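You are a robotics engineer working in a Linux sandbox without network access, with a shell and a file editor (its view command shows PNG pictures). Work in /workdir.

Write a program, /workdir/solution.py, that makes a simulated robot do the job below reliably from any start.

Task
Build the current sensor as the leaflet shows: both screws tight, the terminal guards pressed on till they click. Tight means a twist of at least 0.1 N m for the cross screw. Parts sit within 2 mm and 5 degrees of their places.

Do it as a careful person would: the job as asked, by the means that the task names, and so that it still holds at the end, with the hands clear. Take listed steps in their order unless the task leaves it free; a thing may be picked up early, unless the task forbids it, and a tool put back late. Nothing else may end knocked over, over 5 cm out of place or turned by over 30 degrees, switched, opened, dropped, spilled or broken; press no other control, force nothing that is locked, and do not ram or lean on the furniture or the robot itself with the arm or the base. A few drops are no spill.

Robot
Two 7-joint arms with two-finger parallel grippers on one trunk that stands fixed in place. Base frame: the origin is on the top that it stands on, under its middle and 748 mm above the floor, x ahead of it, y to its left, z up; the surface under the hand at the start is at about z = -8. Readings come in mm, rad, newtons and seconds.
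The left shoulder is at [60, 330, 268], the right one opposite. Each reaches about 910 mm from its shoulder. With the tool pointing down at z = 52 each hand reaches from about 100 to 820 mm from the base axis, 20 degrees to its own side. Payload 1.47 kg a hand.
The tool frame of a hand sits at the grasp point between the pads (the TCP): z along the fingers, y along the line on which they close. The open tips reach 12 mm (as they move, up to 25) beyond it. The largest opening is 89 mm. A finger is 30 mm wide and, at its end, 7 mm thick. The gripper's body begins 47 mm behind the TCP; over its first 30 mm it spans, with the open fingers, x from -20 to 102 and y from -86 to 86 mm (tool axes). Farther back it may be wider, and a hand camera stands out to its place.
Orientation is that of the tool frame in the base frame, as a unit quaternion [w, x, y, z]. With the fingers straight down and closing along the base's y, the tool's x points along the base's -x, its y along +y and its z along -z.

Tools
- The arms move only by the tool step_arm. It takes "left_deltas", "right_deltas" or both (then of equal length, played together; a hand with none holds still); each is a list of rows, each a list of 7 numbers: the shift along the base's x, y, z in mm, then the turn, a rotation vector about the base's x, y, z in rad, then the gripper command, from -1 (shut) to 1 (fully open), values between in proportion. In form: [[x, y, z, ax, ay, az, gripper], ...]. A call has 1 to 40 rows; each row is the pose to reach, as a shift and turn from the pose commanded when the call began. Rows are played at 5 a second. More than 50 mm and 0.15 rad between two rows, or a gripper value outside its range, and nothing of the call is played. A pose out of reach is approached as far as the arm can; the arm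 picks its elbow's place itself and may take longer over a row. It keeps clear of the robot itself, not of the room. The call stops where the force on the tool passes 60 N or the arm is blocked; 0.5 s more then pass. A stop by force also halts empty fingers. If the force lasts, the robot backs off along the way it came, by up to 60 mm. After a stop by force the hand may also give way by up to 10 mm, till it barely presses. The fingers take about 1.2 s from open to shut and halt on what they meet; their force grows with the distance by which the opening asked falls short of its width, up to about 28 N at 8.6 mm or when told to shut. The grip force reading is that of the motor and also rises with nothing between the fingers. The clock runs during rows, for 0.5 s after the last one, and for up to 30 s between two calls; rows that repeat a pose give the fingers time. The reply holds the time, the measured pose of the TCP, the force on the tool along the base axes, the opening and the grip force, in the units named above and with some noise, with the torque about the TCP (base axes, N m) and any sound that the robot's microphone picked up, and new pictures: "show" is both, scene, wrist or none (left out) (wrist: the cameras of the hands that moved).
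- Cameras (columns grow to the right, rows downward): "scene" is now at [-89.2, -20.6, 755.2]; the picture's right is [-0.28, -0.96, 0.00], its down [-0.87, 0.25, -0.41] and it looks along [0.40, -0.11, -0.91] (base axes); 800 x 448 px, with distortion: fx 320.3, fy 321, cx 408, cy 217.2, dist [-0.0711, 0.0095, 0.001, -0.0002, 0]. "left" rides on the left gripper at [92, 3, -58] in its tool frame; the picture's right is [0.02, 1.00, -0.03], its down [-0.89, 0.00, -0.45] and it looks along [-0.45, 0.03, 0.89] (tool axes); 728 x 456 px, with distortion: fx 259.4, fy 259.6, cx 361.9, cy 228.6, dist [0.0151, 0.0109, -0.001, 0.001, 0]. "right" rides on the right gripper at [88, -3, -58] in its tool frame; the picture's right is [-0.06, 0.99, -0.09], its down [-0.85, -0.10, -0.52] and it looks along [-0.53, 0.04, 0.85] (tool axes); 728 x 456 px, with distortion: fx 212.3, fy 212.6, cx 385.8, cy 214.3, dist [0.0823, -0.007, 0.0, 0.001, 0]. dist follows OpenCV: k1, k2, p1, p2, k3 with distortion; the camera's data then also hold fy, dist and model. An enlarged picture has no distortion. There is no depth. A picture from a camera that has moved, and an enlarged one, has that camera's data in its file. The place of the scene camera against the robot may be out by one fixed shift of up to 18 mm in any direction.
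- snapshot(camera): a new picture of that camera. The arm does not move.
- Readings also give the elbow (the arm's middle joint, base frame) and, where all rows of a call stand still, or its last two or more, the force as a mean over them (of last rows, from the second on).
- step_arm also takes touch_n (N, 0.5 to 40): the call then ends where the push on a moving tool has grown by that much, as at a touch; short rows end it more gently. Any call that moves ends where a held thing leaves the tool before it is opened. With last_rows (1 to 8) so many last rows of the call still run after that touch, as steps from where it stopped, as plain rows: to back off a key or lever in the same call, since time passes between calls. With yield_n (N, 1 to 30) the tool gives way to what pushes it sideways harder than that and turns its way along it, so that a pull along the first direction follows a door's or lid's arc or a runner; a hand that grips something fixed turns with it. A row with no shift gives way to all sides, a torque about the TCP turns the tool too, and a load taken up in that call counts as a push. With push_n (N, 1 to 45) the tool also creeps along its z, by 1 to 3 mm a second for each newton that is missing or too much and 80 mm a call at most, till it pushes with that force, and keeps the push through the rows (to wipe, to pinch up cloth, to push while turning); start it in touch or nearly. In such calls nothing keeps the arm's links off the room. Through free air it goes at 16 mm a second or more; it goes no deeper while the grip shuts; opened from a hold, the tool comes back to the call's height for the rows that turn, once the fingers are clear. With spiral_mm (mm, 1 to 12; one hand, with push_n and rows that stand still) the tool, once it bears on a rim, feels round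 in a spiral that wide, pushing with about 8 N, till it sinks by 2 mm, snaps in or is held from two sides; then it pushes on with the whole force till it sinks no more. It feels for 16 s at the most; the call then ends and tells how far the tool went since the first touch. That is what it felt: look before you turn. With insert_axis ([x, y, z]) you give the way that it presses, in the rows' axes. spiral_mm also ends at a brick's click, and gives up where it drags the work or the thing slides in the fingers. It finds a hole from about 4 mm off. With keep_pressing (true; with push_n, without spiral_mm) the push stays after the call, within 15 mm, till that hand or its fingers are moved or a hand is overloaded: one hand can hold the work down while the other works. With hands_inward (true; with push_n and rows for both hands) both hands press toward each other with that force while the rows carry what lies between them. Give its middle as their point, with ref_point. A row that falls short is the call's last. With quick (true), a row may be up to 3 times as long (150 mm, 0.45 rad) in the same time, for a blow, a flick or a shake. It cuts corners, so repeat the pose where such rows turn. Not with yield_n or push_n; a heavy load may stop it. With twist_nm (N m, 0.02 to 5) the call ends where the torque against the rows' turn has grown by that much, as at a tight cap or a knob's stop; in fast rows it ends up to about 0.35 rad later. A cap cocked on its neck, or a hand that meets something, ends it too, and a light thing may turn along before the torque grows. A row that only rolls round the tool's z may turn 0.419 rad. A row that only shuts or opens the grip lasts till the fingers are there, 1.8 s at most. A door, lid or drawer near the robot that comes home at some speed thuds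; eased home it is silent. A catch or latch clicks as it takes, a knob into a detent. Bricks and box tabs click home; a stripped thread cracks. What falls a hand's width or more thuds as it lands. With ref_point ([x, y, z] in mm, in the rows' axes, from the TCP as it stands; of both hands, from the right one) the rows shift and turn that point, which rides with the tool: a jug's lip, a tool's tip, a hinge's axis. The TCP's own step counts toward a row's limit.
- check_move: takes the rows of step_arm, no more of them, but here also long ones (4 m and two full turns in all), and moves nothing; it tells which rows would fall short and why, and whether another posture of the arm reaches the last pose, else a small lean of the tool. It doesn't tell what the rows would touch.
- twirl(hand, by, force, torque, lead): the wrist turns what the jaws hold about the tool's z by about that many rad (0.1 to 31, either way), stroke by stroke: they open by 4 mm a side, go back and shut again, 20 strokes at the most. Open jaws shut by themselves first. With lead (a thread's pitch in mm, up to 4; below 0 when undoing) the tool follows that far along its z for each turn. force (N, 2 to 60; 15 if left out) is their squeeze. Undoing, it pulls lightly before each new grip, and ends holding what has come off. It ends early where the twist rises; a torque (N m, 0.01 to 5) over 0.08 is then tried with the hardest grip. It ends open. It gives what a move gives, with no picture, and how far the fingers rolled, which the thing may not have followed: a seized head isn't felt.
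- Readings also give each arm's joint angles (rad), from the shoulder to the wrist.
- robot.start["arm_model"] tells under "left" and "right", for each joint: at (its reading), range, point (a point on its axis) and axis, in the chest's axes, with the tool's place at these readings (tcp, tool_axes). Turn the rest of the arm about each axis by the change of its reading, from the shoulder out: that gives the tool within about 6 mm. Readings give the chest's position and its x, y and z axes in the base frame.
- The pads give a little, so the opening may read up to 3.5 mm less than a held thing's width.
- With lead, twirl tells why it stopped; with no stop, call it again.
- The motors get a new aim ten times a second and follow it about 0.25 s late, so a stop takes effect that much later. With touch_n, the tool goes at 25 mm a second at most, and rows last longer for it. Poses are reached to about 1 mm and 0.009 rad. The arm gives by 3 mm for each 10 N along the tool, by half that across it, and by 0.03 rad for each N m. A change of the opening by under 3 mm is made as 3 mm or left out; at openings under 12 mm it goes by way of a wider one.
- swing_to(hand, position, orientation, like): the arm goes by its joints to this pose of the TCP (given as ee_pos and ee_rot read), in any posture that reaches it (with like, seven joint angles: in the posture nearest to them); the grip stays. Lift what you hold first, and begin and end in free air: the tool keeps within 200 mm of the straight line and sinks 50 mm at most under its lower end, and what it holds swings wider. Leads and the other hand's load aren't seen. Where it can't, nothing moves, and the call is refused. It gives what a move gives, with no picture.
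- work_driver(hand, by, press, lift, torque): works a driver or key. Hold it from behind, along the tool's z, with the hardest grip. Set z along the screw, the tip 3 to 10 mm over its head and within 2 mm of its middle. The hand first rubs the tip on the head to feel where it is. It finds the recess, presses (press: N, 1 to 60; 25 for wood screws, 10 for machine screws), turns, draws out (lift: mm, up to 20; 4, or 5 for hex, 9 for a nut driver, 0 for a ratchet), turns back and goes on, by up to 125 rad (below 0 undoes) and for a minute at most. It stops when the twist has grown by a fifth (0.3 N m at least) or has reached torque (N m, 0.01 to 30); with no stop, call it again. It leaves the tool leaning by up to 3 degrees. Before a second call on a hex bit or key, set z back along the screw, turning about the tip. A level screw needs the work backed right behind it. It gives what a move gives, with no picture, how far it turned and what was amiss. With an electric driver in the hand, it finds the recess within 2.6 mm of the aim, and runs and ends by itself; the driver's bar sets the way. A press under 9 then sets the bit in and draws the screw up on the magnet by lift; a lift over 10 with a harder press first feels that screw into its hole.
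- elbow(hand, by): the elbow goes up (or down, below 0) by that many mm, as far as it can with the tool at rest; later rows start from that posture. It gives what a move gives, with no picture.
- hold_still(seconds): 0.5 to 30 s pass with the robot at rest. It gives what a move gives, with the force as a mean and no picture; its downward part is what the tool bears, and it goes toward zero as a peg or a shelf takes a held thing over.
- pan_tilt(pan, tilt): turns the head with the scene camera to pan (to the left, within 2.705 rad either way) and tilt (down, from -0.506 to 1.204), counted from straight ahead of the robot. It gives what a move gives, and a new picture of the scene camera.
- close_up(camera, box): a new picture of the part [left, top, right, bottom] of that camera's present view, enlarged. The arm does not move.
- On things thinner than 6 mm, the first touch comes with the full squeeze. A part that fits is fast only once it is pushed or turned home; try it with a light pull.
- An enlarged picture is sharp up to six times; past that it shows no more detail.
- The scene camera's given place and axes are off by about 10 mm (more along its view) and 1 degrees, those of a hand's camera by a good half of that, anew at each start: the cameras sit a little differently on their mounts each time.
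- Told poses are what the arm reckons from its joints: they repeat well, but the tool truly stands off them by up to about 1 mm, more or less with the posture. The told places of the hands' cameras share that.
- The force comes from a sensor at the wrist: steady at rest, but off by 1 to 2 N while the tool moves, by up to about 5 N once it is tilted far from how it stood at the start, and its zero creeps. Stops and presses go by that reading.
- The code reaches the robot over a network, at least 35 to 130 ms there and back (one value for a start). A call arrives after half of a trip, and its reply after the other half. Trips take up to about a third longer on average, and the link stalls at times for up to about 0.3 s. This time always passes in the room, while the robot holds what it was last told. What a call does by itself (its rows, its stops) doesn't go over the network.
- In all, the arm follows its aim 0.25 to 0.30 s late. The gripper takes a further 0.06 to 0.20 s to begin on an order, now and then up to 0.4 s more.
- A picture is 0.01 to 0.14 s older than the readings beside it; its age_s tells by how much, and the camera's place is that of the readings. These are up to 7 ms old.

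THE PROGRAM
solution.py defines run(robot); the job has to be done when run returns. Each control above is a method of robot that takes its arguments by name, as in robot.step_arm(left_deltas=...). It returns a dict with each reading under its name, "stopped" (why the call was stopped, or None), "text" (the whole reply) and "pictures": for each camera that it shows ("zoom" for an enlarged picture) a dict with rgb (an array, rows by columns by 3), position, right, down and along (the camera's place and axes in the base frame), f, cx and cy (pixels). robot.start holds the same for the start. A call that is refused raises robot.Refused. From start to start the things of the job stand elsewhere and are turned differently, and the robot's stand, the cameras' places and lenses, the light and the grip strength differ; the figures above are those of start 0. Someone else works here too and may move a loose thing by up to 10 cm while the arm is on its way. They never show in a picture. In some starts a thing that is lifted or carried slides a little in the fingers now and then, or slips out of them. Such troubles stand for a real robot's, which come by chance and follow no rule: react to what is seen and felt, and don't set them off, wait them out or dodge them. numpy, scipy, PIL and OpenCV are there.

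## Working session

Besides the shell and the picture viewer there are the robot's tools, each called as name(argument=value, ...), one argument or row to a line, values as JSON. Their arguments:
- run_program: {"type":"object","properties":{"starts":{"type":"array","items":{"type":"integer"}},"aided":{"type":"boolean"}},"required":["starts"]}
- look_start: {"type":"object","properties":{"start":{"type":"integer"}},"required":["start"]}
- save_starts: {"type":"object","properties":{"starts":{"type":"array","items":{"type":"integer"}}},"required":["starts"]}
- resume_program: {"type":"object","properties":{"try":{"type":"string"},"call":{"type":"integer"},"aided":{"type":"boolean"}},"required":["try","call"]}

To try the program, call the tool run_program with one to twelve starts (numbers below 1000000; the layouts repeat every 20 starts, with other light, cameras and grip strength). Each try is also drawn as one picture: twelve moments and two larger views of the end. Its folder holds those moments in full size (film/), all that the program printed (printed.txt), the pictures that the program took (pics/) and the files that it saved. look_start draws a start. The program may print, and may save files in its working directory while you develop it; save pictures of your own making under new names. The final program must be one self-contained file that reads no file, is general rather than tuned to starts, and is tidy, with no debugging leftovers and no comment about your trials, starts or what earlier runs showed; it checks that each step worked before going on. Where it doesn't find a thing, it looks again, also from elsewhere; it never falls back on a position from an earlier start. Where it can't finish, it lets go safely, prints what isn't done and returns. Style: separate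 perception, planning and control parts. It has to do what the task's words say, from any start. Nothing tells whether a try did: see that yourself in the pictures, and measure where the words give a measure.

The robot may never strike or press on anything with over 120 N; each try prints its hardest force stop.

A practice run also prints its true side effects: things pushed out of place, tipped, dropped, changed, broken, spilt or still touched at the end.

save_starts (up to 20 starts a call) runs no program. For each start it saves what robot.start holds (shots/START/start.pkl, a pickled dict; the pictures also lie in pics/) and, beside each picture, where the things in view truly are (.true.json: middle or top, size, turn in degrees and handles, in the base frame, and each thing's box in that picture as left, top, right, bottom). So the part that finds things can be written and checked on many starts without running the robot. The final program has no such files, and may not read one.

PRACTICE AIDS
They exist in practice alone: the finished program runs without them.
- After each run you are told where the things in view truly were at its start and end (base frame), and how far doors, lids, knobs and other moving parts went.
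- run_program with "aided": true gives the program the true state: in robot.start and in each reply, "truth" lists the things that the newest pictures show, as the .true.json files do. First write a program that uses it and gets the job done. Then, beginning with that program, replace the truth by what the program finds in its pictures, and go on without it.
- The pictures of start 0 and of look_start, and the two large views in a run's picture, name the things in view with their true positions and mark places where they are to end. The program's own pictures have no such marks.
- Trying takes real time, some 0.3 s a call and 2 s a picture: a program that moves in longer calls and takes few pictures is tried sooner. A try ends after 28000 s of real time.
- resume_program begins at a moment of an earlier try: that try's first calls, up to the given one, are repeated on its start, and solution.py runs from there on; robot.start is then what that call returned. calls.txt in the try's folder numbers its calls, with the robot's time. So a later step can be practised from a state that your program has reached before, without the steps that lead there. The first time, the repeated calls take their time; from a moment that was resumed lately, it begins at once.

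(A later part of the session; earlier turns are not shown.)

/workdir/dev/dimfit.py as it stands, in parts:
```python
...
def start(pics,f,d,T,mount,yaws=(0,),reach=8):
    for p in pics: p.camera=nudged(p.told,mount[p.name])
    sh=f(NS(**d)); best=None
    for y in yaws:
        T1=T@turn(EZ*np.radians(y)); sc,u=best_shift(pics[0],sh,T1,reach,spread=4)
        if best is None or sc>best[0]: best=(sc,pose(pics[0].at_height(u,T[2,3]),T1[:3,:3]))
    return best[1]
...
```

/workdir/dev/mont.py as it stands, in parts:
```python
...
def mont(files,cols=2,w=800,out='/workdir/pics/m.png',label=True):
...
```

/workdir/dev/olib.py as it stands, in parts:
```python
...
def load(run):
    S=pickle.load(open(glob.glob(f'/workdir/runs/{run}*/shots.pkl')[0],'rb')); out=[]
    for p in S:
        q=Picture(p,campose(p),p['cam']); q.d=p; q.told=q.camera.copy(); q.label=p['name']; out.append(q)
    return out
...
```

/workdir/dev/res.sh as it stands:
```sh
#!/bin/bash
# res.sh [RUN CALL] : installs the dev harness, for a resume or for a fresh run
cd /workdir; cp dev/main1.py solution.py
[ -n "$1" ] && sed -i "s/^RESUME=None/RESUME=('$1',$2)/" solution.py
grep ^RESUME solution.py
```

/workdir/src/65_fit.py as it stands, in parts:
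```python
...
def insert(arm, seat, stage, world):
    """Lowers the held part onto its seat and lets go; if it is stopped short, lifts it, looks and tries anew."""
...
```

```bash
cd /workdir; cat src/65_fit.py src/68_job.py
```

```text
# ----------------------------------------------------------------------------------------------
# The job: fitting the parts
# ----------------------------------------------------------------------------------------------

NUDGES = [radius * rot(angle * EZ) @ EX for radius, angles in ((0, (0, 0)), (0.8, (0, 4, 2, 6)), (1.5, (1, 5, 3, 7)))
          for angle in np.multiply(angles, np.pi / 4)]


def is_seated(thing, T, world):
    """Whether a part at pose T is as good as on its seat."""
    seat = apply(world.base.pose @ thing.seat, thing.shape.box)
    gaps = cdist(apply(T, thing.shape.box), seat).min(1)
    upright = quarter_turns(thing, T[2, :3]) == 0
    return upright and norm(apply(T, thing.shape.box).mean(0) - seat.mean(0)) < 2.0 and gaps.max() < 3.5


def let_go(arm):
    """Opens the fingers and tells whether the part is gone; a guard that doesn't slide down is taken again."""
    thing = arm.load
    arm.release(3.2 if thing.kind is GUARD else 5)
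    if thing.kind is GUARD:
        arm.grip(0)
        arm.load = thing if arm.gap > 5 else None
    return arm.load is None


def insert(arm, seat, stage, world):
    """Lowers the held part onto its seat and lets go; if it is stopped short, lifts it, looks and tries anew."""
    thing, entry = arm.load, stage.entry * world.scale

    def target(nudge=(0, 0, 0)):
        return world.base.pose @ shifted(seat, nudge) @ inverse(arm.load_pose)

    def height():
        return arm.pose[2, 3] - target()[2, 3]

    def look():
        if measure_load(arm) < 0.3 or norm(rotvec(arm.load_pose @ arm.hold.tool)) > 0.3:
            raise Trouble(f"the {thing.kind.name} has shifted in the fingers")
        measure_base(arm, world)

    top = max(apply(t.pose, t.shape.box)[:, 2].max() for t in [world.base, *world.fitted()])
    clear = top + 6 - apply(world.base.pose @ seat, thing.shape.box)[:, 2].min()
    arm.travel(shifted(target(), (clear + 10) * EZ), [target()])
    if thing.kind is not HOOD:
        look()
        creep(arm, target(), (clear, entry + 6))
    for nudge in NUDGES:
        if thing.kind is HOOD:
            arm.travel(shifted(target(-65 * EY), (clear + 10) * EZ))
            look()
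            arm.move(shifted(target(), clear * EZ), 20)
        else:
            look()
        creep(arm, target(nudge), (entry + 3, entry + 1, entry - 2, -1.5), touch=stage.touch)
        log('crept', difference(arm.pose, target())[0])  # DEV
        if 1.5 <= height() < entry / 2:
            arm.move(shifted(target(nudge), -5 * EZ), 1.0, touch_n=2 * stage.touch)
            log('pushed', difference(arm.pose, target())[0])  # DEV
        if height() < (3 if thing.kind is GUARD else min(entry / 2, 2.4)):
            measure_load(arm)
            if abs(height()) < 3 and tilt(thing.pose @ inverse(seat)) * thing.radius < 2.5 and let_go(arm):
                return
        arm.shift(max((clear if thing.kind is HOOD else entry) + 5 - height(), 4) * EZ, 10)
    arm.planner.setbacks.append((3, target()))
    world.surveyed = False
    for below, number in underneath(stage, seat, world.scale):
        world.fitted_at(below.kind, below.seat(number, world.scale)).secured = False
    raise Trouble(f"the {thing.kind.name} does not go in")


def put_in(plan, stage, world):
    """Puts the held part on its seat and draws the hand back."""
    arm, thing, seat = plan.arm, plan.thing, inverse(world.base.pose) @ plan.place
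    insert(arm, seat, stage, world)
    thing.seat = seat
    arm.shift(60 * EZ, 12)


def unseat(thing):
    thing.seat, thing.secured = None, False
    return Trouble(f"the {thing.kind.name} does not sit in its place")


def confirm(rig, thing, world):
    """Makes sure that a part has stayed on its seat."""
    arm = hover(rig, thing)
    arm.rest(1)
    measure_base(arm, world)
    picture = arm.camera.close_up(apply(thing.pose, thing.shape.box), 8)
    fit = fit_pose([picture], *thing.screen, (0.5, 0.5, 0.5, 0.02, 0.02, 0.02), 1.5, screens_round(world, thing))
    keep([picture], 'seated', prior=thing.pose, fit=fit.pose, kind=thing.kind.name)  # DEV
    log('seated', round(fit.support, 2), *difference(thing.pose, fit.pose))  # DEV
    if fit.support < 0.55 or not is_seated(thing, fit.pose, world):
        if look_closely(arm, thing, world) < 0.4 or not is_seated(thing, thing.pose, world):
            raise unseat(thing)


def come_over(rig, world, tools, opening):
    """Brings the handier arm over one of these tool poses, given in the base's frame; gives the arm and that pose."""
    arm, tool = easiest(rig.planners, [world.base.pose @ T for T in tools])
    within_base = inverse(world.base.pose) @ tool
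    arm.other.park()
    arm.grip(opening)
    arm.travel(shifted(tool, 40 * EZ), [tool])
    arm.rest(1)
    measure_base(arm, world)
    return arm, world.base.pose @ within_base


def run_down(rig, screw, world):
    """Turns a screw that stands in its hole down with the fingers."""
    seat = pose((*screw.seat[:2, 3], HOOD_TOP * world.scale))
    arm, tool = come_over(rig, world, [seat @ Hold(tool_down(2.8 * EZ, k * np.pi / 4), 20).tool for k in range(8)], 20)
    left, stopped = 36.0, "the fingers met something" if creep(arm, tool, (14, 6, 0), touch=3.0) else None
    while left > 3.5 and not stopped:
        reply = rig.call("twirl", hand=arm.side, by=min(left, 31), force=15, lead=0.25)
        left, stopped = left - max(reply["fingers rolled"], 5), reply["stopped"]
    arm.rest()
    arm.shift(40 * EZ, 12)
    arm.rest(1)
    measure_base(arm, world)
    pictures = pictures_around(arm, screw, 10)
    fit, height = find_standing_screw(pictures, screw, world)
    keep(pictures, 'seated', fit=fit.pose, kind='screw')  # DEV
    log('seated', round(fit.support, 2), round(height, 1), fit.pose[:3, 3] - screw_hole(screw, world))  # DEV
    if fit.support < 0.4 or norm((fit.pose[:3, 3] - screw_hole(screw, world))[:2]) > 3:
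        raise unseat(screw)
    screw.seat = shifted(seat, height * EZ)


def press_home(rig, guard, world):
    """Presses a guard that sits on its studs with the shut fingers, harder and harder, till it clicks."""
    y, top = guard.seat[1, 3], (BAR_TOP + GUARD_HEIGHT) * world.scale
    guard.seat = pose((0, y, BAR_TOP * world.scale), guard.seat[:3, :3])
    for x in (0, -30, 30):
        tools = [Hold(tool_down((x, y + 1.5 * np.sign(y), top), yaw), 0).tool for yaw in (0, np.pi)]
        arm, tool = come_over(rig, world, tools, 0)
        met = creep(arm, tool, (14, 6, -3), touch=3.0)
        height = arm.pose[2, 3] - tool[2, 3]
        log('guard height', met, height)  # DEV
        for force in (14, 24, 34, 45) if met and height < 5 else ():
            if not clicked(rig):
                arm.play([arm.pose] * 12, push_n=force)
        log('guard pressed', rig.heard, arm.pose[2, 3] - tool[2, 3], arm.read('ft_force'))  # DEV
        arm.shift(50 * EZ, 12)
        if clicked(rig):
            return
        if not met or height >= 5:
            break
    raise unseat(guard)


def clicked(rig):
    return "snap" in rig.heard or "click" in rig.heard


def fit_part(rig, world, stage, number):
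    """Brings a part to the stage's seat of this number, unless one sits there, and secures it."""
    seat = stage.seat(number, world.scale)
    if not world.fitted_at(stage.kind, seat):
        for below in underneath(stage, seat, world.scale):
            fit_part(rig, world, *below)
        log('=====', stage.kind.name, 'call', SPY[0].n, 'real', round(time.time() - SPY[0].t0)); save_state(rig, world, SPY[0].n)  # DEV
        plan = fetch(rig, world, stage.kind, functools.partial(plan_fitting, seat=seat))
        rig.heard = ""
        put_in(plan, stage, world)
    thing = world.fitted_at(stage.kind, seat)
    if not thing.secured:
        {SCREW: run_down, GUARD: press_home}.get(stage.kind, confirm)(rig, thing, world)
        thing.secured = True


def centre_sensor(rig, world):
    """Slides the sensor by its hood back to where the base stood, if the work has moved it in the fixture."""
    width = np.ptp(world.shape(HOOD).bounds[:, 1])
    holds = [Hold(tool_down((0, 0, HOOD_TOP * world.scale - 7), yaw), width) for yaw in (0, np.pi)]
    for _ in range(4):
        arm, tool = come_over(rig, world, [hold.tool for hold in holds], width + 10)
        shift, spin = difference(world.base.pose, world.base_home)
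        log('off centre', shift, spin)  # DEV
        if norm(shift[:2]) < 1.1 and norm(spin) < 0.02:
            return
        if not creep(arm, tool, (14, 4, 0)):
            arm.grip(0)
            home = shifted(world.base_home, -shift[2] * EZ)
            creep(arm, home @ inverse(world.base.pose) @ arm.pose, (0, 0, 0), touch=12.0)
            world.move_base(home)
            arm.grip(width + 10)
        arm.shift(40 * EZ, 12)
# ----------------------------------------------------------------------------------------------
# The job as a whole
# ----------------------------------------------------------------------------------------------

def prepare(rig, world):
    """Finds the fixture and calibrates the cameras on it."""
    rig.turn_head(0.0, 1.15)
    world.fixture.pose = world.base.pose = pose((350, 0, world.table + PLATE_THICKNESS), rot(-QUARTER * EZ))
    for arm in sorted(rig.arms, key=lambda a: -abs(a.pose[1, 3])):
        arm.park()
    T = find_fixture(overview(rig), world, (100, -550), (700, 550), np.radians(np.arange(-180, 0, 4)), 3)
    if T is None:
        raise Trouble("the fixture is not to be seen")
    world.fixture.pose = world.base.pose = T
    for arm in rig.arms:
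        calibrate_hand(arm, world)
        arm.park()
    calibrate_scene(rig.scene, world)
    world.base_home = world.base.pose


def free_hands(rig, world):
    """Lays down whatever the hands hold."""
    for arm in filter(holds_from_behind, rig.arms):
        hand_over(arm)
    for arm in rig.arms:
        if arm.load:
            lay_down(arm, world, world.homes[DRIVER] if arm.load.kind is DRIVER else None)


def persist(step, rig, world, tries=20):
    """Does a step with free hands, and does it anew after trouble or after a picture that made no sense."""
    for _ in range(tries):
        try:
            free_hands(rig, world)
            step(rig, world)
            return
        except (Trouble, ValueError, cv2.error) as trouble:
            log('TROUBLE', repr(trouble), [f.name for f in traceback.extract_tb(trouble.__traceback__)][1:], 'call', SPY[0].n)  # DEV
            reason = str(trouble)
            if isinstance(trouble, Lost) and all(arm.load is not trouble.thing for arm in rig.arms):
                world.forget(trouble.thing)
    raise Trouble(reason)


def clear_hands(rig, _):
    for arm in rig.arms:
        arm.park()


def steps():
    """The steps of the job in their order, each with its name."""
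    yield "finding the base", prepare
    for stage in STAGES:
        for number in range(stage.kind.count):
            yield f"{stage.kind.name} {number + 1}", functools.partial(fit_part, stage=stage, number=number)
        if stage.kind is SCREW:
            yield "tightening the screws", tighten_screws
            yield "putting the screwdriver back", return_driver
    yield "centring the sensor in the fixture", centre_sensor


def build(rig, world, to_do):
    try:
        while to_do:
            persist(to_do[0][1], rig, world)
            del to_do[0]
        print("The current sensor is built.")
    except Trouble as trouble:
        print(f"Gave up because {trouble}. Not done: {', '.join(name for name, _ in to_do)}.")


def finish(rig, world):
    """Leaves the hands empty and clear; a load for which there is no better place is set straight down."""
    try:
        persist(clear_hands, rig, world)
    except Trouble as trouble:
        print(f"The hands could not be parked: {trouble}.")
        for arm in rig.arms:
            with contextlib.suppress(Trouble):
                if arm.load:
                    set_down(arm, shifted(arm.pose, (world.table - arm.pose[2, 3]) * EZ))


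def run(robot):
    world = World()
    rig = Rig(robot, world)
    build(rig, world, list(steps()))
    finish(rig, world)
```

```bash
cd /workdir; cat > /tmp/ext.py <<'E'
import pickle,glob,json,os,numpy as np,cv2
rows=[]
for d in sorted(glob.glob('/workdir/shots/[34][0-9][0-9]')):
    n=int(os.path.basename(d))
    s=pickle.load(open(d+'/start.pkl','rb'))
    r={'n':n}
    for c,p in s['pictures'].items():
        im=np.asarray(p['rgb']); g=cv2.cvtColor(im,cv2.COLOR_RGB2GRAY).astype(np.float32)
        h,w=g.shape
        mid=im[h//4:3*h//4,w//4:3*w//4].reshape(-1,3).astype(float)
        med=np.median(mid,0)
        hp=g-cv2.GaussianBlur(g,(0,0),1.5)
        noise=1.48*np.median(np.abs(hp)); sharp=np.percentile(np.abs(hp),99.5)
        r[c]=[*med,noise,sharp,(im.max(2)>=254).mean()*100]
    rows.append(r)
pickle.dump(rows,open('/tmp/ext.pkl','wb'))
for c in ('scene','left','right'):
    A=np.array([r[c] for r in rows]); N=np.array([r['n'] for r in rows])
    feats={'bright':A[:,:3].mean(1),'r/g':A[:,0]/A[:,1],'b/g':A[:,2]/A[:,1],'noise':A[:,3],'sharp':A[:,4],'clip':A[:,5]}
    for k,v in feats.items():
        o=np.argsort(v); print(c,k,'med %.2f'%np.median(v),'low',[(int(N[i]),round(float(v[i]),2)) for i in o[:3]],'high',[(int(N[i]),round(float(v[i]),2)) for i in o[::-1][:3]])
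E
python3 /tmp/ext.py; cat dev/mont.py; ls shots/300
```

```text
scene bright med 86.67 low [(378, 57.67), (318, 60.33), (369, 61.67)] high [(327, 115.0), (410, 111.33), (449, 110.67)]
scene r/g med 0.38 low [(378, 0.2), (327, 0.2), (498, 0.2)] high [(402, 0.6), (437, 0.56), (422, 0.56)]
scene b/g med 0.73 low [(334, 0.41), (378, 0.43), (306, 0.46)] high [(441, 1.08), (437, 1.04), (324, 1.04)]
scene noise med 1.67 low [(477, 1.03), (404, 1.07), (337, 1.07)] high [(494, 3.11), (460, 3.04), (365, 2.97)]
scene sharp med 42.72 low [(361, 29.0), (467, 29.25), (349, 29.49)] high [(446, 66.73), (405, 65.16), (319, 62.09)]
scene clip med 0.76 low [(314, 0.0), (330, 0.0), (328, 0.0)] high [(368, 12.1), (364, 10.79), (405, 10.14)]
left bright med 99.00 low [(330, 64.0), (359, 70.33), (437, 71.33)] high [(460, 173.0), (400, 157.67), (340, 146.0)]
left r/g med 0.46 low [(416, 0.25), (407, 0.25), (316, 0.26)] high [(460, 0.93), (344, 0.89), (380, 0.87)]
left b/g med 0.79 low [(334, 0.55), (319, 0.55), (390, 0.56)] high [(468, 1.05), (324, 1.03), (381, 1.03)]
left noise med 1.88 low [(352, 1.04), (455, 1.12), (344, 1.13)] high [(360, 3.62), (486, 3.4), (413, 3.36)]
left sharp med 42.04 low [(317, 21.44), (352, 23.5), (412, 25.3)] high [(309, 75.01), (433, 71.54), (331, 69.38)]
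left clip med 0.23 low [(315, 0.0), (312, 0.0), (314, 0.0)] high [(441, 13.11), (358, 11.23), (470, 10.55)]
right bright med 99.33 low [(409, 41.33), (437, 66.67), (330, 70.67)] high [(482, 144.0), (408, 134.33), (483, 133.0)]
right r/g med 0.42 low [(360, 0.19), (407, 0.24), (404, 0.24)] high [(482, 0.81), (383, 0.8), (463, 0.68)]
right b/g med 0.76 low [(497, 0.39), (319, 0.47), (380, 0.48)] high [(441, 1.13), (342, 1.08), (425, 1.05)]
right noise med 1.80 low [(437, 1.05), (316, 1.08), (359, 1.11)] high [(308, 3.54), (442, 3.42), (487, 3.41)]
right sharp med 39.46 low [(437, 17.09), (325, 21.57), (321, 22.45)] high [(394, 74.76), (326, 70.63), (482, 67.07)]
right clip med 0.04 low [(301, 0.0), (307, 0.0), (309, 0.0)] high [(427, 9.26), (394, 8.48), (324, 6.53)]
import sys,cv2,numpy as np
def mont(files,cols=2,w=800,out='/workdir/pics/m.png',label=True):
    ims=[]
    for f in files:
        im=cv2.imread(f) if isinstance(f,str) else f
        h=int(round(im.shape[0]*w/im.shape[1])); im=cv2.resize(im,(w,h),interpolation=cv2.INTER_AREA if w<im.shape[1] else cv2.INTER_CUBIC)
        if label and isinstance(f,str): cv2.putText(im,'/'.join(f.split('/')[-2:]),(4,14),0,0.45,(0,255,255),1)
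        ims.append(im)
    H=max(i.shape[0] for i in ims)
    ims=[np.pad(i,((0,H-i.shape[0]),(0,0),(0,0))) for i in ims]
    while len(ims)%cols: ims.append(np.zeros_like(ims[0]))
    cv2.imwrite(out,np.vstack([np.hstack(ims[i:i+cols]) for i in range(0,len(ims),cols)]))
if __name__=='__main__':
    mont(sys.argv[3:],int(sys.argv[1]),int(sys.argv[2]))
pics
start.pkl
```

```bash
cd /workdir; ls shots/378/pics; python3 - <<'E'
import sys; sys.path.insert(0,'dev')
from mont import mont
import cv2,glob
ims=[]
for n in (378,437,441,334,327,368,405,324,319,317,409,494):
    im=cv2.imread(glob.glob(f'shots/{n}/pics/*scene.png')[0]); cv2.putText(im,str(n),(8,30),0,1,(0,255,255),2); ims.append(im)
mont(ims,3,600)
E
```

```text
000_left.json
000_left.png
000_left.true.json
000_right.json
000_right.png
000_right.true.json
000_scene.json
000_scene.png
000_scene.true.json
```

View /workdir/pics/m.png

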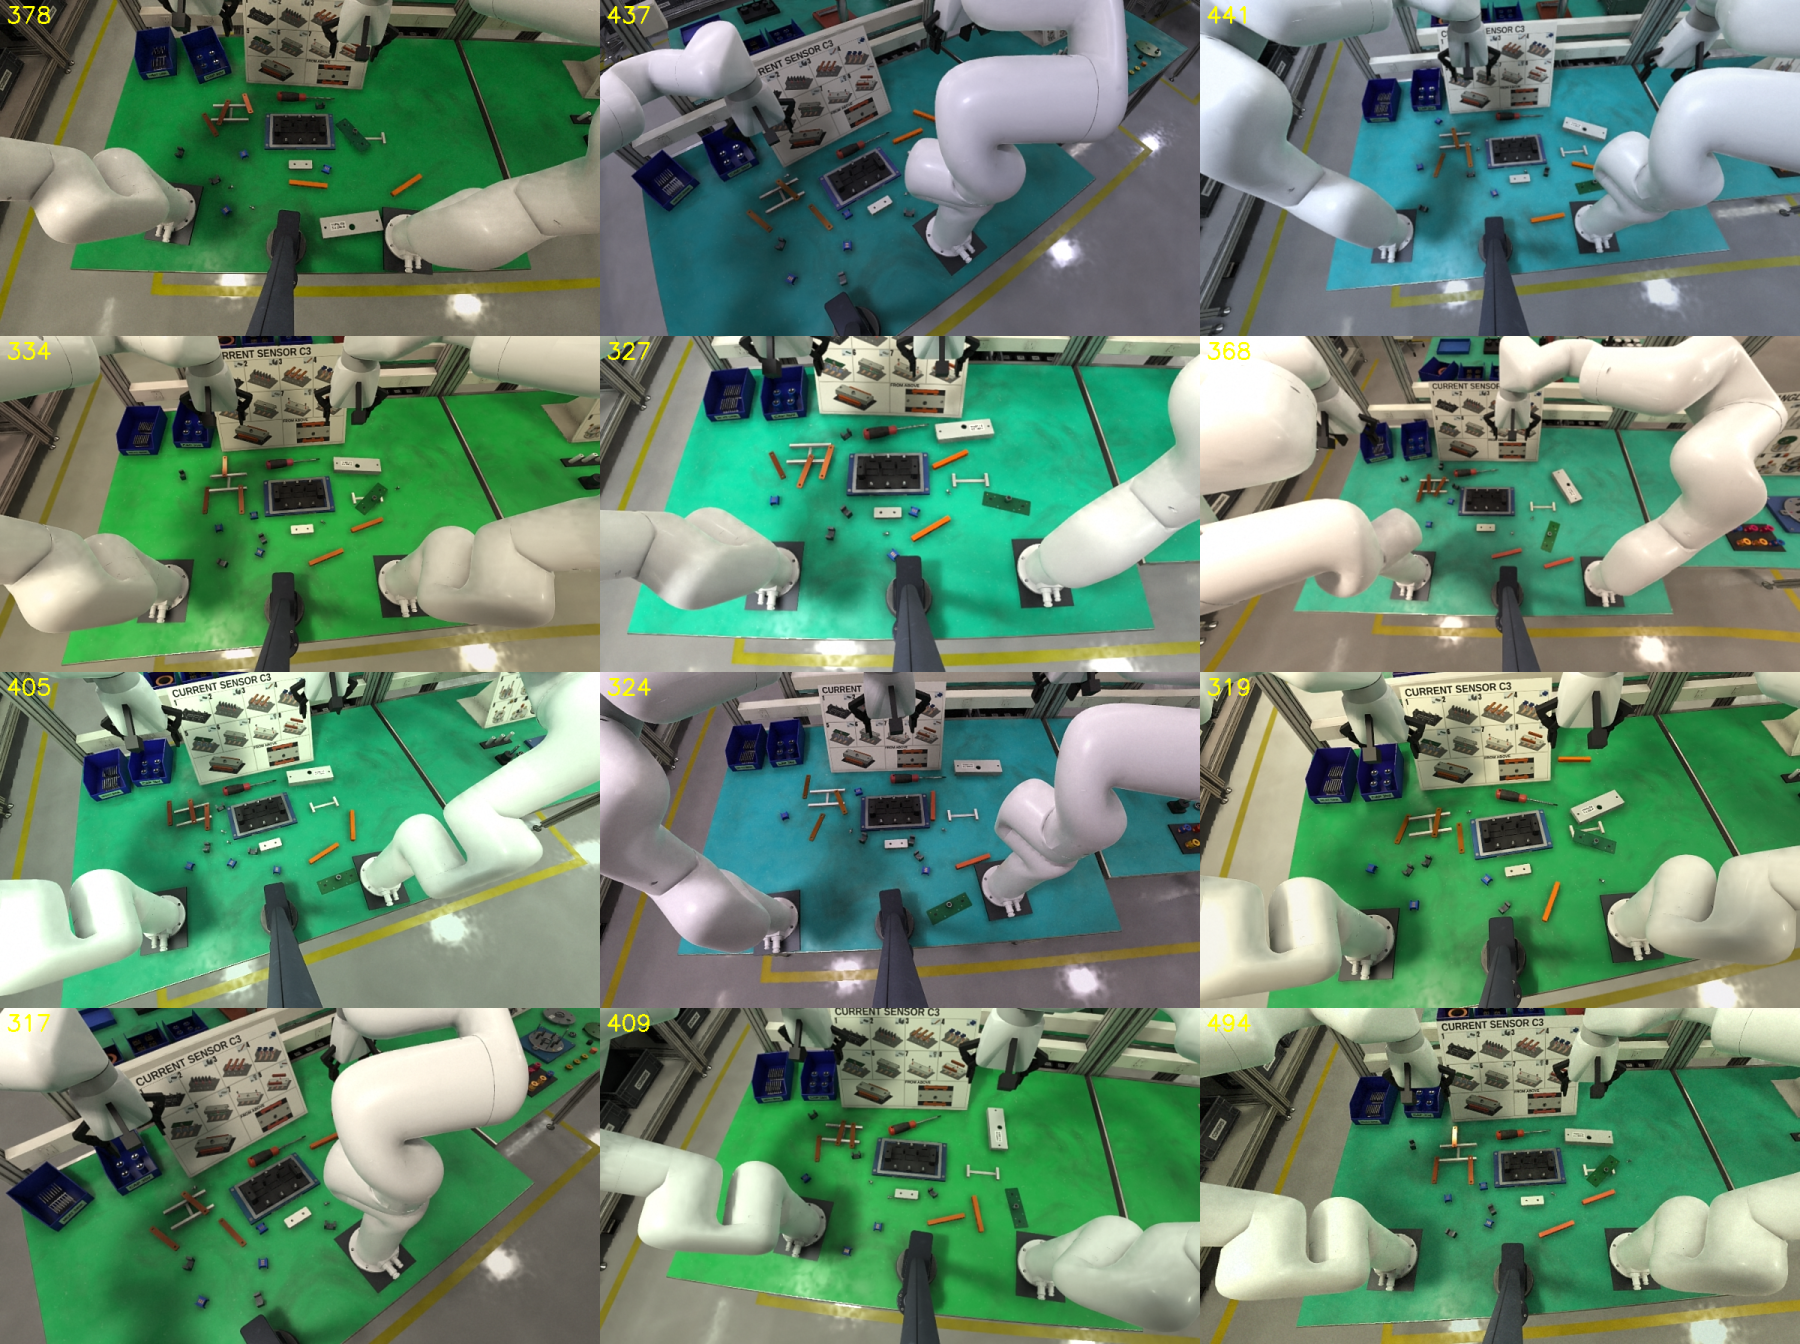

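```bash
cd /workdir; dev/res.sh; cat solution.py
```

```text
RESUME=None
exec(open('/workdir/dev/dlib.py').read())
RESUME=None
def run(robot):
    robot=Spy(robot); SPY.append(robot); todo=list(steps())
    if RESUME: rig,world=load_state(robot,glob.glob('/workdir/runs/%s*/state_%d.pkl'%RESUME)[0]); todo=todo[1:]
    else: world=World(); rig=Rig(robot,world)
    try: build(rig,world,todo); finish(rig,world)
    except Exception: log(traceback.format_exc()); print('CRASHED')
    log('END real',round(time.time()-robot.t0),'cpu',round(time.process_time()),'left',[n for n,_ in todo]); pickle.dump(KEPT,open('kept.pkl','wb'))
```

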